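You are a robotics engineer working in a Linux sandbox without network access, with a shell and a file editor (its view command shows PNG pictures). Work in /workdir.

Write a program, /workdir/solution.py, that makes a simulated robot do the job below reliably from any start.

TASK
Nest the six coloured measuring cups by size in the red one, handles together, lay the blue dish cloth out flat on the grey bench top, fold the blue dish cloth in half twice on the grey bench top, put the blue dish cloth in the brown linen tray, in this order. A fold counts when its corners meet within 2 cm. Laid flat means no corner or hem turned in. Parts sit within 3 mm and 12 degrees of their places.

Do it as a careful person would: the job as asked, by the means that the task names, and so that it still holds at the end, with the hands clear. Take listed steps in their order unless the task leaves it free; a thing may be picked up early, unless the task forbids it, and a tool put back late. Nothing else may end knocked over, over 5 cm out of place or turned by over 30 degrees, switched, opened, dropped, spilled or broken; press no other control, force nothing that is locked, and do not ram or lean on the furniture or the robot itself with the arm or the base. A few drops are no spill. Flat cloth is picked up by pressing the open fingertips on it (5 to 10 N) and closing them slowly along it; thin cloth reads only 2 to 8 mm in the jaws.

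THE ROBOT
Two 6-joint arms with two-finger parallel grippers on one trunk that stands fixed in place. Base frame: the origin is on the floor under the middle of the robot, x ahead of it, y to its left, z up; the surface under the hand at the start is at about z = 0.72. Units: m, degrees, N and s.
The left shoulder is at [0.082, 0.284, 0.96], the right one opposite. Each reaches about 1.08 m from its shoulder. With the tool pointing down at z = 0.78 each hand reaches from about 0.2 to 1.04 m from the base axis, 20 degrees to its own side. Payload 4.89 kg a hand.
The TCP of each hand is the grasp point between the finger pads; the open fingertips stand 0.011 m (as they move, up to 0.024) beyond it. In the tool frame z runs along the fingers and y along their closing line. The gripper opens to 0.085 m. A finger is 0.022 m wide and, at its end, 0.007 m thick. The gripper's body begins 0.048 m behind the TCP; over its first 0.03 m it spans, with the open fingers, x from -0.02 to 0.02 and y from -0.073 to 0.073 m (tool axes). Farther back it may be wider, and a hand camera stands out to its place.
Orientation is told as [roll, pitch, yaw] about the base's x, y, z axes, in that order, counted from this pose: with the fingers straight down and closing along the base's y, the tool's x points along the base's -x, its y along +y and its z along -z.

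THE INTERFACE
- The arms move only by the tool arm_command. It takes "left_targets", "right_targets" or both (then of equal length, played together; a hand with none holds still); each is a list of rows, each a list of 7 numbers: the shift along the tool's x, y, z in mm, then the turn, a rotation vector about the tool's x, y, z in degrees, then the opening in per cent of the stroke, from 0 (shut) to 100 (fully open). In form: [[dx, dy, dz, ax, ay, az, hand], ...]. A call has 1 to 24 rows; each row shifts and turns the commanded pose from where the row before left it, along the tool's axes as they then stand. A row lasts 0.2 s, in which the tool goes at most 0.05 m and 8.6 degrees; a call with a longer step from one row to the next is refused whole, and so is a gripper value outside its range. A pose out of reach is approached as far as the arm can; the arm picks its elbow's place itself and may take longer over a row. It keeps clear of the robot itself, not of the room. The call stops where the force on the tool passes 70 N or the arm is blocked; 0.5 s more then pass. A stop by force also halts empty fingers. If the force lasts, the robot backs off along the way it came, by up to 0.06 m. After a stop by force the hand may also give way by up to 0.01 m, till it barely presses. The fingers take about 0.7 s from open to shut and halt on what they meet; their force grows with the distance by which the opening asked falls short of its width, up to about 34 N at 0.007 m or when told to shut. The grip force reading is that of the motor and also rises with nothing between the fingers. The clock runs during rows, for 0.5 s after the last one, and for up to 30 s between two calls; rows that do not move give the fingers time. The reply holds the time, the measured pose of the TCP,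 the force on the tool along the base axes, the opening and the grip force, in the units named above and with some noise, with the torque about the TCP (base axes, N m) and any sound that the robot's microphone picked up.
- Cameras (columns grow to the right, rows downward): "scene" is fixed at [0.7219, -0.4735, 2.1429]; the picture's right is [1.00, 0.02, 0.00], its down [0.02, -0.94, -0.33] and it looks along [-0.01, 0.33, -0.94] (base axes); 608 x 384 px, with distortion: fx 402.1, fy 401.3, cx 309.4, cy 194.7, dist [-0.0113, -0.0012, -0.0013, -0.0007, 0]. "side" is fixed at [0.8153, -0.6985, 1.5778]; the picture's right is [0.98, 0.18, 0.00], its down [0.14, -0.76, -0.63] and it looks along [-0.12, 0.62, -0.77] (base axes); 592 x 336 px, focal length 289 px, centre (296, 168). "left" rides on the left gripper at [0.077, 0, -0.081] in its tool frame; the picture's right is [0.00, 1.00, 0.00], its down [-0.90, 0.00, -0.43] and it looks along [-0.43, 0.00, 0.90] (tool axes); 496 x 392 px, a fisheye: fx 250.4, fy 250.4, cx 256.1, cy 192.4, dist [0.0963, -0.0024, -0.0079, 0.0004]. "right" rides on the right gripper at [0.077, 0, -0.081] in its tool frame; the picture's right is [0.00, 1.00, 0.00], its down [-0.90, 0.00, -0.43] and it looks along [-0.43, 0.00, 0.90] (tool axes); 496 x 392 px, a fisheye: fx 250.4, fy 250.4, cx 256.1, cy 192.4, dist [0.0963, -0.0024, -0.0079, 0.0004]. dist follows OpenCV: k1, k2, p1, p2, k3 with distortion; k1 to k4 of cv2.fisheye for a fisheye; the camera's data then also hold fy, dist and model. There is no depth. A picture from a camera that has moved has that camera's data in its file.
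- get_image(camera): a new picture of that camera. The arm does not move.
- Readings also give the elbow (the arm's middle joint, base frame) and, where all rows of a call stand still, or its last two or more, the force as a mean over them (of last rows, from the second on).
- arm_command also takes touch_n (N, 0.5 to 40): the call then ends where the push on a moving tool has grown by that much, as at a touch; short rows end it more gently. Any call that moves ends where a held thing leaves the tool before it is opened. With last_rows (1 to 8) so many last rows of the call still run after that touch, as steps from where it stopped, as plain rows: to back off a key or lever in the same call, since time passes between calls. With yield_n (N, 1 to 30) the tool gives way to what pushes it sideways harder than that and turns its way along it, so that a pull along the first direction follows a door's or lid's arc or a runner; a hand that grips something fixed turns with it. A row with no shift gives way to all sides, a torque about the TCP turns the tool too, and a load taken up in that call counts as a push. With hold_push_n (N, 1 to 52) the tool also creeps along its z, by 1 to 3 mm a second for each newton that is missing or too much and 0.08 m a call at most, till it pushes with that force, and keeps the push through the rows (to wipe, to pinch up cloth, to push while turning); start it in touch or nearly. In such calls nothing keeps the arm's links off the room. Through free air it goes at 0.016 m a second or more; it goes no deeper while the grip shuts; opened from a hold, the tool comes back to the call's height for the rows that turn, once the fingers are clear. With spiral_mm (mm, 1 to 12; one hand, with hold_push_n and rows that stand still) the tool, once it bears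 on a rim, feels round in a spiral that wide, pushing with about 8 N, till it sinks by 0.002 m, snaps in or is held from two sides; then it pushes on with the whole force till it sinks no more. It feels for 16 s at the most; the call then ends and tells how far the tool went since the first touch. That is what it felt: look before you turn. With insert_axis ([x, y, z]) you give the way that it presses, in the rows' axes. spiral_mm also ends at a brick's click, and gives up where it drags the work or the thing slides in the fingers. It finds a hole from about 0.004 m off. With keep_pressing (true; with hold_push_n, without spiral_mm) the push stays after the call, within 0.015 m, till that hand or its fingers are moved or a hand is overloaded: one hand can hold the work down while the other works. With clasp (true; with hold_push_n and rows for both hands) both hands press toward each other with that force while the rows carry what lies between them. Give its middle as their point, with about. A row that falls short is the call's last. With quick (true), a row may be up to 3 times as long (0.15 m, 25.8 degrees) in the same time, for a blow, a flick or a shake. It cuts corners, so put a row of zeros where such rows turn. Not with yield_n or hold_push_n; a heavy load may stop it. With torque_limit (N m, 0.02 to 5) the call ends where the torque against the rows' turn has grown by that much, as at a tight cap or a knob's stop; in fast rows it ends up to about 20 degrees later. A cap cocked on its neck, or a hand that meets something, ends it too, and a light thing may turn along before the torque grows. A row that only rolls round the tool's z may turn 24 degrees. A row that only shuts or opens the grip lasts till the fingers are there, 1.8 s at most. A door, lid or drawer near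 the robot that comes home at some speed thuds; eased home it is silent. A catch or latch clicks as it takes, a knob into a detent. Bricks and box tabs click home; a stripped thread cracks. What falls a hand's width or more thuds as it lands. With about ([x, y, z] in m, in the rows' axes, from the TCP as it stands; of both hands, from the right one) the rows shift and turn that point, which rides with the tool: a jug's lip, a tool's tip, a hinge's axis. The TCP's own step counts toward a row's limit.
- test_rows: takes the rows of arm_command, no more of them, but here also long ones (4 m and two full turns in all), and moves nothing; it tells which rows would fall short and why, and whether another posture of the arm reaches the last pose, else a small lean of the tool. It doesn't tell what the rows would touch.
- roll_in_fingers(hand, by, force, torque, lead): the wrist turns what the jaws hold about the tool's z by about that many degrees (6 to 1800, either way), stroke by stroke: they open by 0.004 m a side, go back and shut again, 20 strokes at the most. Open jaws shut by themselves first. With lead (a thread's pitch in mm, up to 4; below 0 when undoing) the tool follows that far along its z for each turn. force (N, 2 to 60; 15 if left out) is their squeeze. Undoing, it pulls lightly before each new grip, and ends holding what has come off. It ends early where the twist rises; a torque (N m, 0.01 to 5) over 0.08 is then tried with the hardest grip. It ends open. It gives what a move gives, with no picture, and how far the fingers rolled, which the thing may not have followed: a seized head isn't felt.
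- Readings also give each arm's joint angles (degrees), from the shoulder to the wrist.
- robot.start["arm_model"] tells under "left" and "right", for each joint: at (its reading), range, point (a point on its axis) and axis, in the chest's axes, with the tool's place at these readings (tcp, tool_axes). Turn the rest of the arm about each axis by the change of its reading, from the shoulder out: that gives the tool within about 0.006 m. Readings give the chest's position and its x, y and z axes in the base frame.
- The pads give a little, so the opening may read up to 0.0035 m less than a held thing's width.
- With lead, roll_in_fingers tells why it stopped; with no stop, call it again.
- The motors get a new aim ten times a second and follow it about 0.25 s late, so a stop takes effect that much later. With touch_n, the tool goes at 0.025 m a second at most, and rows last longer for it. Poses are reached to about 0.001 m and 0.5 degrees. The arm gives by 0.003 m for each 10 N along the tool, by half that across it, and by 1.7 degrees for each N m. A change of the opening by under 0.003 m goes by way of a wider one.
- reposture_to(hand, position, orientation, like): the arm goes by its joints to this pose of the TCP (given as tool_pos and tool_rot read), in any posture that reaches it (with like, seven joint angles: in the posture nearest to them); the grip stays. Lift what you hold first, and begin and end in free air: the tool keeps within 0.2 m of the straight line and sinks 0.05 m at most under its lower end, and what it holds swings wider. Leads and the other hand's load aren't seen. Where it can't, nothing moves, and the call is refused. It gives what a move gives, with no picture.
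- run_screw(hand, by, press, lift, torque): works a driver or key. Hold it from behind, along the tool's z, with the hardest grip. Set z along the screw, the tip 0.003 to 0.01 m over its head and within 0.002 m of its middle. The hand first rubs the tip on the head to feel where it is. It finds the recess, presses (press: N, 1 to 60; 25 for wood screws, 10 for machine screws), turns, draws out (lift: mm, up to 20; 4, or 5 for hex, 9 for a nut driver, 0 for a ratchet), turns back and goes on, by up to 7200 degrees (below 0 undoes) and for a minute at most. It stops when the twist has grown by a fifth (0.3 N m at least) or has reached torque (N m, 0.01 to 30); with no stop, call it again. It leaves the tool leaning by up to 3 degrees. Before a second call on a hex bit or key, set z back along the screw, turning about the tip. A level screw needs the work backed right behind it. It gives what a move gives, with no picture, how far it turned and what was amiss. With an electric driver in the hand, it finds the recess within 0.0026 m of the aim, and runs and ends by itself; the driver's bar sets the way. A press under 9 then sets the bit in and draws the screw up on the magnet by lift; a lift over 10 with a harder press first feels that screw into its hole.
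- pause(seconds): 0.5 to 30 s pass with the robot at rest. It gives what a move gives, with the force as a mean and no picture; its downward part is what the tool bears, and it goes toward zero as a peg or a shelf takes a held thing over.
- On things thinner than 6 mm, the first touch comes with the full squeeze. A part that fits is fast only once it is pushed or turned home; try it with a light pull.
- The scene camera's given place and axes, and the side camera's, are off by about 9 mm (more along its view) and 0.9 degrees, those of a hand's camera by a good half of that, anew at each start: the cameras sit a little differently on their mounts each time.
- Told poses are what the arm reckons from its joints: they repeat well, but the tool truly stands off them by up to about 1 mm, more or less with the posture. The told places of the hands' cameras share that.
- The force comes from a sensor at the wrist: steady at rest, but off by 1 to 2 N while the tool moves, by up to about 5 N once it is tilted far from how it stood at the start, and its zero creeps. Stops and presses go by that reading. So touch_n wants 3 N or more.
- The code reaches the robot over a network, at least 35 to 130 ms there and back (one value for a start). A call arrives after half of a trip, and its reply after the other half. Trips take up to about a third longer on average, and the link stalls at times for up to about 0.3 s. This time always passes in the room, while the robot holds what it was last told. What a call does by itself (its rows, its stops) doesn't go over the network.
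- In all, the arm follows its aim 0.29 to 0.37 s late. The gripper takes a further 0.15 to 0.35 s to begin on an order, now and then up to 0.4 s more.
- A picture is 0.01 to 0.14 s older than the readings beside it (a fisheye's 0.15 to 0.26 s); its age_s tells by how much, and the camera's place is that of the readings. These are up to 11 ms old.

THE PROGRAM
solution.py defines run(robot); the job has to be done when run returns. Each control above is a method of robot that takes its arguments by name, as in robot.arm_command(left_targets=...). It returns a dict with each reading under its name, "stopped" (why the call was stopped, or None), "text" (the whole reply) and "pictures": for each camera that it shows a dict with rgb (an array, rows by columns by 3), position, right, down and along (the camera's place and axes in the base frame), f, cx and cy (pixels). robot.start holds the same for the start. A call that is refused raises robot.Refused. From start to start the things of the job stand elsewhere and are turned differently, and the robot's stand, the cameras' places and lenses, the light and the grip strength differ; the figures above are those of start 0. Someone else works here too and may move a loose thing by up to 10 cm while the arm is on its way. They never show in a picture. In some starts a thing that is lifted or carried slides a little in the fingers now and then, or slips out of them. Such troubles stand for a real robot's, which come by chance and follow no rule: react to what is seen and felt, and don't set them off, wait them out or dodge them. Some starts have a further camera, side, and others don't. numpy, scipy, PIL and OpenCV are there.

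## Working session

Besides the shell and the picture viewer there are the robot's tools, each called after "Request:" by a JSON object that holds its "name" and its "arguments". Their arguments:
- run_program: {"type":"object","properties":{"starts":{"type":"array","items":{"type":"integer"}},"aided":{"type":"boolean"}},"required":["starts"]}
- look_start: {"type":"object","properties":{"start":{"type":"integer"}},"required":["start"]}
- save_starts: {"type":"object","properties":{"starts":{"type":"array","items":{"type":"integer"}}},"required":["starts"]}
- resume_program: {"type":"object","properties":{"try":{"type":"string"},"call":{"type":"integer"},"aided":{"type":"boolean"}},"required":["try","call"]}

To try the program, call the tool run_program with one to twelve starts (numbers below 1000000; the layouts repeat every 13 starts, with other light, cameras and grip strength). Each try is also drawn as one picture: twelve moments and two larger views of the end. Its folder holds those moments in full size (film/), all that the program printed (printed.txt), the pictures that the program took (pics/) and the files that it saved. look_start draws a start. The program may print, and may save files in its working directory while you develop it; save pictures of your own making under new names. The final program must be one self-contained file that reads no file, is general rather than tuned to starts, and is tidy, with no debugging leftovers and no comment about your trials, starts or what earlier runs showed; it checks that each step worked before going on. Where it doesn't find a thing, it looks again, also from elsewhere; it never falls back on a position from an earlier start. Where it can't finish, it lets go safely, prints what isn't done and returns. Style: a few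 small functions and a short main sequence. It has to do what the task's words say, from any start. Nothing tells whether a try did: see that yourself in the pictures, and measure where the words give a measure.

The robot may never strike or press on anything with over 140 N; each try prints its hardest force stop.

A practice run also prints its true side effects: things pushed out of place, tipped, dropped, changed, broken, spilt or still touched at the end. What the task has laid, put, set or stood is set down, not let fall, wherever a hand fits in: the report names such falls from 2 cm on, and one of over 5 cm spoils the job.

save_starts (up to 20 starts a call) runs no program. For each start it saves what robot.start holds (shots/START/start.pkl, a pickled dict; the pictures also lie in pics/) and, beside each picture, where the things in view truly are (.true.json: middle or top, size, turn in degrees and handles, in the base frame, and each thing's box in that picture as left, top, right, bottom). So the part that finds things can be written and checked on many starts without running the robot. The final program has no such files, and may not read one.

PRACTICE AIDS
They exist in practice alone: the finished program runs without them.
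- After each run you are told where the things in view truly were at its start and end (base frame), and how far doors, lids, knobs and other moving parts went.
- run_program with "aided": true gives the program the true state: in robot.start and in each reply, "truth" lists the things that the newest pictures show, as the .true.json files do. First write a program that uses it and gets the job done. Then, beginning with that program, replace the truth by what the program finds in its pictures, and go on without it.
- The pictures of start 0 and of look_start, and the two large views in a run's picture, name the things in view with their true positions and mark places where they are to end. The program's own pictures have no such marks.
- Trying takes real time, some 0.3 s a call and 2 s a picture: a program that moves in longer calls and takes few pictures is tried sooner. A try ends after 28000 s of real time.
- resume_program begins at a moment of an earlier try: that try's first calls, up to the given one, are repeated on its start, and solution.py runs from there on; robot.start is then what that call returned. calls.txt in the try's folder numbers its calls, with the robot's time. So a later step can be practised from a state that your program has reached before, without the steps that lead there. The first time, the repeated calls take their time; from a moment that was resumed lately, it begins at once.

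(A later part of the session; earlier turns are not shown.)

```bash
cd /workdir && ls && cat mk.sh && wc -l src/*.py
```

```text
an.py
closeups.py
corners.py
data.py
e1.py
e2.py
ed.py
fl.sh
lay.py
layers.py
lib0.py
lint.py
loadlog.py
logsheet.py
mk.sh
mock.py
old
ph.sh
pics
row.py
runs
sheet.py
shots
sm.sh
solution.py
src
start0
t10.py
t11.py
t12.py
t13.py
t14.py
t15.py
t16.py
t17.py
t2.py
t3.py
t4.py
t5.py
t6.py
t7.py
t8.py
t9.py
t_cup.py
tips.pkl
tipset.py
tipshow.py
tiptest.py
tops.py
trays.py
tuck.py
tuck2.py
view
zoom.py
#!/bin/bash
# mk.sh extra files...  -> solution.py ; lib0.py
cd /workdir
CORE="src/base.py src/cam.py src/reach.py src/calib.py src/eyes.py src/cup_see.py src/bench.py src/cup_do.py src/cloth_see.py src/cloth_do.py src/fold.py src/flat.py"
cat $CORE > lib0.py
cat $CORE "$@" > solution.py
python -c "import ast;ast.parse(open('solution.py').read())"
python lint.py
   149 src/base.py
   104 src/bench.py
    65 src/calib.py
    51 src/cam.py
   259 src/cloth_do.py
   186 src/cloth_see.py
   311 src/cup_do.py
   189 src/cup_see.py
   146 src/dbg.py
    10 src/expA.py
    19 src/expB.py
    21 src/expC.py
    17 src/expD.py
    29 src/expE.py
    30 src/expF.py
    15 src/expG.py
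    52 src/expH.py
     6 src/expI.py
    18 src/expJ.py
     7 src/expM.py
    32 src/exph.py
    41 src/eyes.py
   120 src/flat.py
   191 src/fold.py
    37 src/main.py
    65 src/reach.py
  2170 total
```

```bash
cd /workdir && cat src/base.py src/cam.py src/reach.py src/calib.py src/eyes.py src/bench.py src/main.py src/expA.py
```

```text
import functools
import itertools
import re
from collections import namedtuple

import cv2
import numpy as np
from scipy import ndimage
from scipy.spatial.transform import Rotation as Rot

HANDS = ("left", "right")
OUTWARD = {"left": 1.0, "right": -1.0}
DOWN = np.diag([-1.0, 1.0, -1.0])      # tool axes with the fingers straight down
UP = np.array([0.0, 0.0, 1.0])
STROKE = 0.085
STILL = [(None, None, None)]          # a waypoint that keeps position, axes and gap


class Stuck(Exception):
    """A step can't be finished."""


class Spoilt(Stuck):
    """A step with the cloth went wrong, so that it has to be laid out anew."""


def unit(v):
    v = np.asarray(v, float)
    return v / max(np.linalg.norm(v), 1e-12)


def wrap(deg):
    return (deg + 180.0) % 360.0 - 180.0


def turn(axis, deg):
    return Rot.from_rotvec(unit(axis) * np.radians(deg)).as_matrix()


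def down(yaw=0.0, pitch=0.0, roll=0.0):
    """Tool axes for an orientation told as the robot tells it."""
    return Rot.from_euler("xyz", [roll, pitch, yaw], degrees=True).as_matrix() @ DOWN


def tip_reach(gap):
    """How far the fingertips stand beyond the TCP at this opening."""
    sine = 0.651 - (STROKE - gap) / 0.1143
    return 0.011 + 0.05715 * (np.sqrt(1 - sine ** 2) - 0.759)


def solve(misfit, x, soft, prior=None, rounds=4):
    """Robust least squares from x on; a prior is (expected values, weights). Also gives the misfit left."""
    expected, weights = prior or (x, np.full(len(x), 1e-3))
    for _ in range(rounds):
        left = misfit(x)
        slopes = np.stack([(misfit(x + d) - left) / 1e-5 for d in np.eye(len(x)) * 1e-5], axis=1)
        trust = 1 / (1 + (left / soft) ** 2)
        normal = slopes.T @ (slopes * trust[:, None]) + np.diag(weights ** 2)
        x = x - np.linalg.solve(normal, slopes.T @ (trust * left) + weights ** 2 * (x - expected))
    return x, misfit(x)


def heading(deg):
    return np.array([np.cos(np.radians(deg)), np.sin(np.radians(deg)), 0.0])


def bearing(v):
    return np.degrees(np.arctan2(v[1], v[0]))


def level(v):
    return np.array([v[0], v[1], 0.0])


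def swing_twist(start, end):
    """The turn between two tool orientations: a tilt of the tool's z (rotation vector), then a roll (degrees)."""
    relative = start.T @ end
    axis = np.cross(UP, relative[:, 2])
    swing = unit(axis) * np.arctan2(np.linalg.norm(axis), relative[2, 2])
    return swing, bearing((Rot.from_rotvec(-swing).as_matrix() @ relative)[:, 0])


class Arms:
    """Moves of both hands to poses in the base frame."""

    def __init__(self, robot):
        self.robot = robot
        self.now = robot.start
        self.gap = {h: min(self.now[h + "_finger_gap"], STROKE) for h in HANDS}

    def pos(self, hand):
        return np.array(self.now[hand + "_tool_pos"], float)

    def rot(self, hand):
        roll, pitch, yaw = self.now[hand + "_tool_rot"]
        return down(yaw, pitch, roll)

    def force(self, hand):
        return np.array(self.now.get(hand + "_mean force", self.now[hand + "_force"]), float)

    def width(self, hand):
        return self.now[hand + "_finger_gap"]

    def rows(self, paths, step, spin):
        """Rows that take each hand through its (position, axes, gap) waypoints, in step, and the waypoint of each row."""
        state = {h: (self.pos(h), self.rot(h), self.gap[h]) for h in paths}
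        rows, marks = {h: [] for h in paths}, []
        for k in range(max(len(path) for path in paths.values())):
            legs, count = {}, 1
            for h, path in paths.items():
                p0, r0, _ = state[h]
                state[h] = [old if new is None else new for old, new in zip(state[h], (path[k:] + STILL)[0])]
                p1, r1, gap = state[h]
                swing, twist = swing_twist(r0, r1)
                twist += 360 * round((wrist_roll(h, p0, r0) - wrist_roll(h, p1, r1) - twist) / 360)
                legs[h] = (np.subtract(p1, p0), r0, swing, twist, gap)
                count = max(count, int(np.ceil(max(np.linalg.norm(legs[h][0]) / step,
                                                   np.hypot(np.degrees(np.linalg.norm(swing)), twist) / spin))))
            for h, (shift, r0, swing, twist, gap) in legs.items():
                axes = [r0 @ Rot.from_rotvec(swing * t).as_matrix() @ turn(UP, twist * t)
                        for t in np.linspace(0, 1, count + 1)]
                for a, b in zip(axes, axes[1:]):
                    row = [*(a.T @ shift * 1000 / count), *Rot.from_matrix(a.T @ b).as_rotvec(degrees=True),
                           np.clip(gap / STROKE * 100, 0, 100)]
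                    rows[h].append([round(float(v), 4) for v in row])
            marks += [k] * count
        return rows, marks

    def move(self, paths, step=0.045, spin=8.4, **options):
        """Plays the waypoints; returns why the robot stopped, or None. What leaves an opening hand is no reason to stop."""
        rows, marks = self.rows(paths, step, spin)
        for first in range(0, len(marks), 24):
            part = {h: r[first:first + 24] for h, r in rows.items()}
            self.now = self.robot.arm_command(**{h + "_targets": r for h, r in part.items()}, **options)
            self.gap.update({h: r[-1][6] / 100 * STROKE for h, r in part.items()})
            left = re.search(r"row (\d+) \((\w+) hand\): the held thing left", self.now["stopped"] or "")
            if left and self.gap.get(left[2], 0) > 0.001:
                done = marks[min(first + max(int(left[1]) - 1, 0), len(marks) - 1)]
                return self.move({h: path[done:] or STILL for h, path in paths.items()}, step, spin, **options)
            if self.now["stopped"]:
                break
        return self.now["stopped"]

    def go(self, hand, pos=None, rot=None, gap=None, **options):
        return self.move({hand: [(pos, rot, gap)]}, **options)

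    def picture(self, camera):
        self.shot = self.robot.get_image(camera=camera)
        return self.shot["pictures"][camera]


class View:
    """One picture with its camera."""

    def __init__(self, picture):
        self.rgb = np.asarray(picture["rgb"])
        self.pos = np.array(picture["position"], float)
        axes = np.array([picture["right"], picture["down"], picture["along"]], float).T
        self.axes = Rot.from_matrix(axes).as_matrix()
        self.focal = np.array([picture["f"], picture.get("fy", picture["f"])], float)
        self.centre = np.array([picture["cx"], picture["cy"]], float)
        self.dist = np.array(picture.get("dist", np.zeros(5)), float)
        self.fisheye = picture.get("model") == "fisheye"

    def pixels(self, points):
        """Where points of the base frame show in the picture."""
        q = (np.asarray(points, float) - self.pos) @ self.axes
        k = self.dist
        if self.fisheye:
            r = np.maximum(np.hypot(q[..., 0], q[..., 1]), 1e-9)
            t = np.minimum(np.arctan2(r, q[..., 2]), 1.45)
            t2 = t * t
            flat = q[..., :2] * (t * (1 + t2 * (k[0] + t2 * (k[1] + t2 * (k[2] + t2 * k[3])))) / r)[..., None]
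        else:
            x, y = (q[..., i] / np.maximum(q[..., 2], 1e-3) for i in (0, 1))
            r2 = np.minimum(x * x + y * y, 2.5)
            gain = 1 + r2 * (k[0] + r2 * (k[1] + r2 * k[4]))
            flat = np.stack([x * gain + 2 * k[2] * x * y + k[3] * (r2 + 2 * x * x),
                             y * gain + k[2] * (r2 + 2 * y * y) + 2 * k[3] * x * y], -1)
        return flat * self.focal + self.centre

    def rays(self, pixels):
        """Directions in the base frame of these pixels."""
        pixels = np.asarray(pixels, float)
        matrix = np.array([[self.focal[0], 0, self.centre[0]], [0, self.focal[1], self.centre[1]], [0, 0, 1]])
        undo = cv2.fisheye.undistortPoints if self.fisheye else cv2.undistortPoints
        flat = undo(pixels.reshape(-1, 1, 2), matrix, self.dist).reshape(-1, 2)
        q = np.c_[flat, np.ones(len(flat))]
        q /= np.linalg.norm(q, axis=1, keepdims=True)
        return (q @ self.axes.T).reshape(*pixels.shape[:-1], 3)

    def on_plane(self, pixels, z):
        """The points at height z that these pixels show."""
        rays = self.rays(pixels)
        return self.pos + rays * ((z - self.pos[2]) / np.minimum(rays[..., 2:], -1e-3))

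    def sample(self, points, image=None):
        """The picture's values at a grid of points; black outside the picture."""
        uv = self.pixels(points).astype(np.float32)
        return cv2.remap(self.rgb if image is None else image, uv[..., 0], uv[..., 1], cv2.INTER_LINEAR)


ARM_BASE = {"left": np.array([0.06, 0.42, 0.96]), "right": np.array([0.06, -0.42, 0.96])}
FULL_STRETCH = 0.805                   # shoulder to first wrist joint, elbow still a little bent
FULL_ROLL = 173.5                      # of the last joint, either way
HAND_BALLS = np.array([[0, 0.03, -0.01, 0.016], [0, -0.03, -0.01, 0.016], [0, 0.042, -0.055, 0.026],   # centre, radius
                       [0, -0.042, -0.055, 0.026], [0, 0, -0.11, 0.045], [0, 0, -0.175, 0.048],
                       [0, 0, -0.242, 0.07], [0.077, 0, -0.09, 0.032]])


def first_wrist(hand, pos, rot):
    """The first wrist joint seen from the shoulder, and the arm's heading, with the tool at this pose."""
    wrist = np.asarray(pos) - 0.242 * rot[:, 2] - ARM_BASE[hand]
    swing = np.degrees(np.arcsin(min(0.134 / np.hypot(*wrist[:2]), 1.0)))
    ahead = heading(bearing(wrist) + OUTWARD[hand] * swing)
    return wrist - 0.1 * unit(np.cross(rot[:, 2], np.cross(UP, ahead))), ahead


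def stretch(hand, pos, rot):
    joint, ahead = first_wrist(hand, pos, rot)
    return np.hypot(joint @ ahead, joint[2])


def wrist_roll(hand, pos, rot):
    """The angle of the arm's last joint with the tool at this pose."""
    link = np.cross(rot[:, 2], np.cross(UP, first_wrist(hand, pos, rot)[1])) @ rot
    return bearing(-link)


def within_roll(hand, pos, rot, side):
    """The nearest orientation that the last joint reaches when it is wound to that side (1 or -1)."""
    beyond = wrap(wrist_roll(hand, pos, rot) - side * (FULL_ROLL - 1))
    return rot @ turn(UP, beyond) if 0 < beyond * side < 90 else rot


def reaches(hand, pos, rot):
    return stretch(hand, pos, rot) < FULL_STRETCH and abs(wrist_roll(hand, pos, rot)) < FULL_ROLL


def leaned(hand, pos, rot, axis=None, most=60):
    """The orientation nearest to rot, leaned outward (about axis, if given) as far as the arm needs to reach pos."""
    outward = np.cross(unit(level(np.asarray(pos) - ARM_BASE[hand])), UP)
    axis = outward if axis is None else axis * np.sign(axis @ outward)
    for angle in range(0, most + 1, 2):
        tilted = turn(axis, angle) @ rot
        if stretch(hand, pos, tilted) < FULL_STRETCH:
            break
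    return tilted


def arm_balls(hand, pos, rot):
    """Balls (centre and radius) that cover the hand, the wrist and the forearm."""
    joint, ahead = first_wrist(hand, pos, rot)
    inline = (joint @ ahead) * ahead + joint[2] * UP
    span = np.linalg.norm(inline)
    along = (0.425 ** 2 - 0.392 ** 2 + span ** 2) / (2 * span)
    rise = unit(np.cross(inline, np.cross(UP, ahead))) * np.sqrt(max(0.425 ** 2 - along ** 2, 0))
    links = np.vstack([joint, np.linspace(inline, inline * along / span + rise, 6)]) + ARM_BASE[hand]
    return np.r_[np.c_[pos + HAND_BALLS[:, :3] @ rot.T, HAND_BALLS[:, 3]], np.c_[links, np.full(7, 0.065)]]


def room_between(poses):
    """The least distance between the two arms at these tool poses."""
    a, b = (arm_balls(h, *poses[h][:2]) for h in HANDS)
    return np.min(np.linalg.norm(a[:, None, :3] - b[:, :3], axis=2) - a[:, 3:] - b[:, 3])


CAMERA_AT = np.array([0.077, 0.0, -0.081])
CAMERA_AXES = Rot.from_euler("xz", [-25.5, 90], degrees=True).as_matrix()
PAD_EDGES = [((11, 44.6, 8.9), (11, 48.6, 8.9), (0, 0, -1), 4),       # ends (mm, tool frame), inward, points
             ((6, 42.75, 11.1), (-6, 42.75, 11.1), (0, 1, 0), 6),
             ((-9.6, 42.6, 4), (-9.7, 42.6, -20), (1, 0, 0), 10),
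             ((11, 50, 7.5), (11, 50, 5.5), (0, -1, 0), 3)]


def mounted(pos, rot, mount):
    """Place and axes of a hand camera for a tool pose and the camera's offset on its mount."""
    return pos + rot @ (CAMERA_AT + mount[:3]), rot @ Rot.from_rotvec(mount[3:]).as_matrix() @ CAMERA_AXES


def value_at(image, uv):
    return ndimage.map_coordinates(image, [uv[..., 1], uv[..., 0]], order=1, mode="nearest")


def pad_outline():
    """Points on the outline of the open finger pads, with the directions along it and into the pad."""
    points, along, inward = [], [], []
    for side in (np.array([1, 1, 1]), np.array([1, -1, 1])):
        for a, b, inside, count in PAD_EDGES:
            points.append(np.linspace(a, b, count) * side / 1000)
            along.append(np.tile(unit(np.subtract(b, a)) * side, (count, 1)))
            inward.append(np.tile(inside * side, (count, 1)))
    return np.vstack(points), np.vstack(along), np.vstack(inward)


def edge_normals(view, points, along, inward):
    """Pixels of outline points, and the picture directions that lead outward across the outline."""
    uv = view.pixels(points)
    tangent = view.pixels(points + 1e-4 * along) - uv
    normal = tangent[:, ::-1] * [1, -1] / np.maximum(np.linalg.norm(tangent, axis=1, keepdims=True), 1e-12)
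    inside = view.pixels(points + 1e-4 * inward) - uv
    return uv, -normal * np.sign(np.sum(normal * inside, axis=1, keepdims=True))


def find_mount(picture):
    """A hand camera's offset on its mount (shift, turn) from where the open fingers show, and the misfit."""
    view = View(picture)
    light = cv2.GaussianBlur(view.rgb.max(axis=2).astype(np.float32), (0, 0), 0.8)
    pads = pad_outline()

    def outline(mount):
        view.pos, view.axes = mounted(np.zeros(3), np.eye(3), mount)
        return edge_normals(view, *pads)

    def contrast(mount):
        uv, normal = outline(mount)
        ratio = (value_at(light, uv + 2.5 * normal) + 5) / (value_at(light, uv - 2.5 * normal) + 5)
        return np.log(ratio).clip(-1, 0.7).sum()

    span = np.arange(-0.012, 0.0121, 0.0015)
    mount = max((np.array([x, y, 1.4 * z, 0, 0, 0]) for x in span for y in span for z in span[::2]), key=contrast)
    steps = np.arange(-4, 4.1, 0.25)
    for _ in range(4):
        uv, normal = outline(mount)
        slope = np.gradient(value_at(light, uv[:, None] + steps[:, None] * normal[:, None]), axis=1)
        slope = np.maximum(slope - 0.5 * slope.max(axis=1, keepdims=True), 1e-9)
        seen = uv + normal * (slope @ steps / slope.sum(axis=1))[:, None]
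        mount, left = solve(lambda m: np.sum((outline(m)[0] - seen) * normal, axis=1), mount, 0.4,
                            prior=(np.zeros(6), np.repeat([80.0, 100.0], 3)))
    return mount, np.mean(np.abs(left))


PARK = {"left": np.array([0.52, 0.40, 1.0]), "right": np.array([0.52, -0.40, 1.0])}
SIGHT = np.array([-0.14, 0.0, 0.99])   # the middle of what a hand camera sees past its fingers, in tool axes


def other(hand):
    return HANDS[hand == "left"]


class Rig(Arms):
    """The arms with their hand cameras."""

    def __init__(self, robot):
        super().__init__(robot)
        self.mount = {h: find_mount(robot.start["pictures"][h]) for h in HANDS}

    def view(self, hand):
        """A new picture of a hand's camera, placed by the best mount found so far."""
        picture = self.picture(hand)
        if self.mount[hand][1] > 0.22 and self.width(hand) > STROKE - 0.0003:
            self.mount[hand] = min(self.mount[hand], find_mount(picture), key=lambda found: found[1])
        view = View(picture)
        view.pos, view.axes = mounted(self.pos(hand), self.rot(hand), self.mount[hand][0])
        return view

    def look(self, hand, target, distance, yaw=0.0, park=True):
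        """Looks at a point from as straight above as the arm reaches; the other hand gets out of the way."""
        axis = np.cross(unit(level(target - ARM_BASE[hand])), UP)
        roll = wrist_roll(hand, target, down(yaw))
        yaw -= np.sign(roll) * max(abs(roll) - FULL_ROLL + 20, 0)
        for lean in range(0, 50, 2):
            rot = turn(axis, lean) @ down(yaw) @ turn([0, 1, 0], 8)
            pos = target - rot @ (distance * SIGHT + CAMERA_AT)
            if reaches(hand, pos, rot):
                break
        paths = {hand: [(pos, rot, None)] + STILL * 2}
        if park:
            paths[other(hand)] = [(PARK[other(hand)], down(), None)]
        self.move(paths)
        return self.view(hand)


BENCH_Z, EDGE_TRIM = 0.72, 0.005
TRAY_SIDE, TRAY_WALL, TRAY_FLOOR = 0.22, 0.03, 0.005
BOARD_HALF, BOARD_HEIGHT = 0.17, 0.012
Tray = namedtuple("Tray", "middle yaw")


def bench_grid(xs, ys, height=0.0, cell=0.002):
    x, y = np.meshgrid(np.arange(*xs, cell), np.arange(*ys, cell), indexing="ij")
    return np.stack([x, y, np.full(x.shape, BENCH_Z + height)], axis=-1)


def find_edge(colours, low, high):
    """The x of the bench top's near edge, between these two, or None: a sharp step between grey bands, all along the picture."""
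    _, y, height = colours.view.pos - BENCH_Z * UP
    grid = bench_grid((low, high), (y - height / 2, y + height / 2), cell=height / 250)
    strips = np.log(cv2.blur(colours.view.sample(grid, colours.rgb), (15, 1)) + 1)
    grey = ndimage.minimum_filter1d(colours.view.sample(grid, (colours.vivid < 0.25).astype(np.float32)), 21, axis=0)
    bands = ndimage.median_filter(strips, (9, 1, 1))
    sharp = np.linalg.norm(strips[9:-5] - strips[5:-9], axis=2)
    lasting = np.linalg.norm(bands[14:] - bands[:-14], axis=2)
    clear = np.percentile(np.minimum(sharp, 1.2 * lasting) * grey[7:-7], 45, axis=1)
    return grid[7 + clear.argmax(), 0, 0] + EDGE_TRIM if clear.max() > 0.04 else None


def wooden_patches(colours, edge, height):
    """The brown patches on the bench, each as its points at that height."""
    grid = bench_grid((edge + 0.01, edge + 0.62), (-0.68, 0.55), height)
    brown = colours.view.sample(grid, colours.like(25, 26, 0.22).astype(np.float32)) > 0.5
    labels, count = ndimage.label(ndimage.binary_fill_holes(cv2.morphologyEx(brown.astype(np.uint8), cv2.MORPH_OPEN, np.ones((3, 3)))))
    return [grid[labels == label] for label in np.nonzero(np.bincount(labels.ravel()) > 4000)[0] if label]


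def find_tray(colours, edge, limit):
    """The tray by its rim, right of y = limit, or None. The far sides count: the near ones show with their wall."""
    for points in sorted(wooden_patches(colours, edge, TRAY_WALL), key=lambda patch: patch[:, 1].mean()):
        _, sides, angle = cv2.minAreaRect(points[:, :2].astype(np.float32))
        if points[:, 1].mean() < limit and all(-0.015 < side - TRAY_SIDE < 0.035 for side in sides):
            yaw = wrap(4 * angle) / 4
            middle = (BENCH_Z + TRAY_FLOOR) * UP
            for axis in (heading(yaw), heading(yaw + 90)):
                low, high = np.min(points @ axis), np.max(points @ axis)
                share = ramp(colours.view.pos @ axis - (low + high) / 2, 0.3)
                middle = middle + axis * (share * (low + TRAY_SIDE / 2) + (1 - share) * (high - TRAY_SIDE / 2))
            return Tray(middle, yaw)


def find_board(colours, edge, tray):
    """The middle of the board's side that faces the tray, or None."""
    for points in wooden_patches(colours, edge, 0):
        xs = np.unique(points[:, 0])
        if points[:, 1].min() > tray.middle[1] + TRAY_SIDE and xs[-1] - xs[0] > 1.8 * BOARD_HALF:
            ys = np.array([points[points[:, 0] == x, 1].min() for x in xs])
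            return np.array([xs[0] + BOARD_HALF, np.percentile(ys, 25), BENCH_Z])


class Bench:
    """The bench top's near edge, the tray, and the lane for the cloth between the tray and the cups' board."""

    def __init__(self, rig):
        self.edge = self.tray = self.board = self.nest = None
        for aim in ((0.47, -0.15), (0.56, -0.08), (0.51, 0.0), (0.6, -0.2), (0.45, -0.3), (0.7, -0.1)):
            colours = Colours(rig.look("right", np.array([*aim, BENCH_Z]), 0.5))
            if not self.edge and (rough := find_edge(colours, 0.28, 0.68)):
                closer = Colours(rig.look("right", np.array([rough + 0.02, -0.05, BENCH_Z]), 0.24))
                self.edge = find_edge(closer, rough - 0.03, rough + 0.035)
                say('EDGE', rough, self.edge)
            elif self.edge and self.update(colours):
                return
        raise Stuck("the bench, its board and the tray can't be made out")

    def update(self, colours):
        """Takes over what this picture shows of the tray and the board; tells whether both are known."""
        self.tray = find_tray(colours, self.edge, 0 if self.board is None else self.board[1] - 0.1) or self.tray
        board = self.tray and find_board(colours, self.edge, self.tray)
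        self.board = self.board if board is None else board
        return self.board is not None

    @property
    def cups(self):
        return self.board + [0.04, 0.2, 0.04]

    @property
    def lane(self):
        turned = np.radians(self.tray.yaw)
        return (self.board[1] + self.tray.middle[1] + TRAY_SIDE / 2 * (np.cos(turned) + abs(np.sin(turned)))) / 2

    def at(self, x, height=0.0):
        return np.array([x, self.lane, BENCH_Z + height])

    def nearer_hand(self, place):
        return HANDS[int(place[1] < self.lane)]

    def room(self, pos, rot, gap):
        """How clear a hand that closes at this pose is of the tray's wall, the cups and their board, and of the near edge."""
        fingers = np.vstack([finger_points(pos, rot, opening) for opening in np.linspace(0, gap, 6)])
        balls = np.r_[np.c_[fingers, np.zeros(len(fingers))], np.c_[pos + HAND_BALLS[2:, :3] @ rot.T, HAND_BALLS[2:, 3]]]
        off = np.abs((balls[:, :3] - self.tray.middle) @ turn(UP, self.tray.yaw))[:, :2].max(axis=1)
        tray = np.maximum(np.abs(off - TRAY_SIDE / 2 + 0.004) - 0.004, balls[:, 2] - BENCH_Z - TRAY_WALL)
        x, y, z = (balls[:, :3] - self.board).T
        board = np.max([np.abs(x) - BOARD_HALF, -y, z - BOARD_HEIGHT], axis=0)
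        things = np.min([tray, board, cup_distance(self.nest, balls[:, :3]) - 0.005], axis=0)
        return min((things - balls[:, 3]).min(), fingers[::4, 0].min() - self.edge + 0.006)


STEPS = ("nest the cups", "lay the cloth out flat", "fold it twice", "put it in the tray")


def do_job(rig):
    """Does the steps in their order, and tells after each how many stand done."""
    bench = Bench(rig)
    told(rig, bench)
    nest_cups(rig, bench)
    say('NESTED', rig.now['time_s'])
    for _ in range(4):
        try:
            yield 1
            corners = lay_flat(rig, bench)
            yield 2
            square = fold_twice(rig, bench, corners)
            yield 3
            put_in_tray(rig, bench, square)
            yield 4
            return
        except Spoilt as why:
            print(f"Once more, since {why}.")
            say('SPOILT', why, rig.now['time_s'])
            haul(rig, bench)
    raise Stuck("the cloth keeps coming undone")


def run(robot):
    rig, done = Rig(robot), 0
    try:
        for done in do_job(rig):
            pass
    except (Stuck, robot.Refused) as why:
        print(f"Stopped, since {why}. Not done: {', '.join(STEPS[done:])}.")
    let_go(rig)
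    rig.move({h: [(PARK[h], down(), None)] for h in HANDS})

_see = see_cloth
def see_cloth(rig, bench, aim):
    if rig.now['time_s'] > 900: raise Stuck('time')
    return _see(rig, bench, aim)
_run = run
def run(robot):
    try: _run(robot)
    except Exception:
        import traceback; say('CRASH', traceback.format_exc()); print('CRASH')
```

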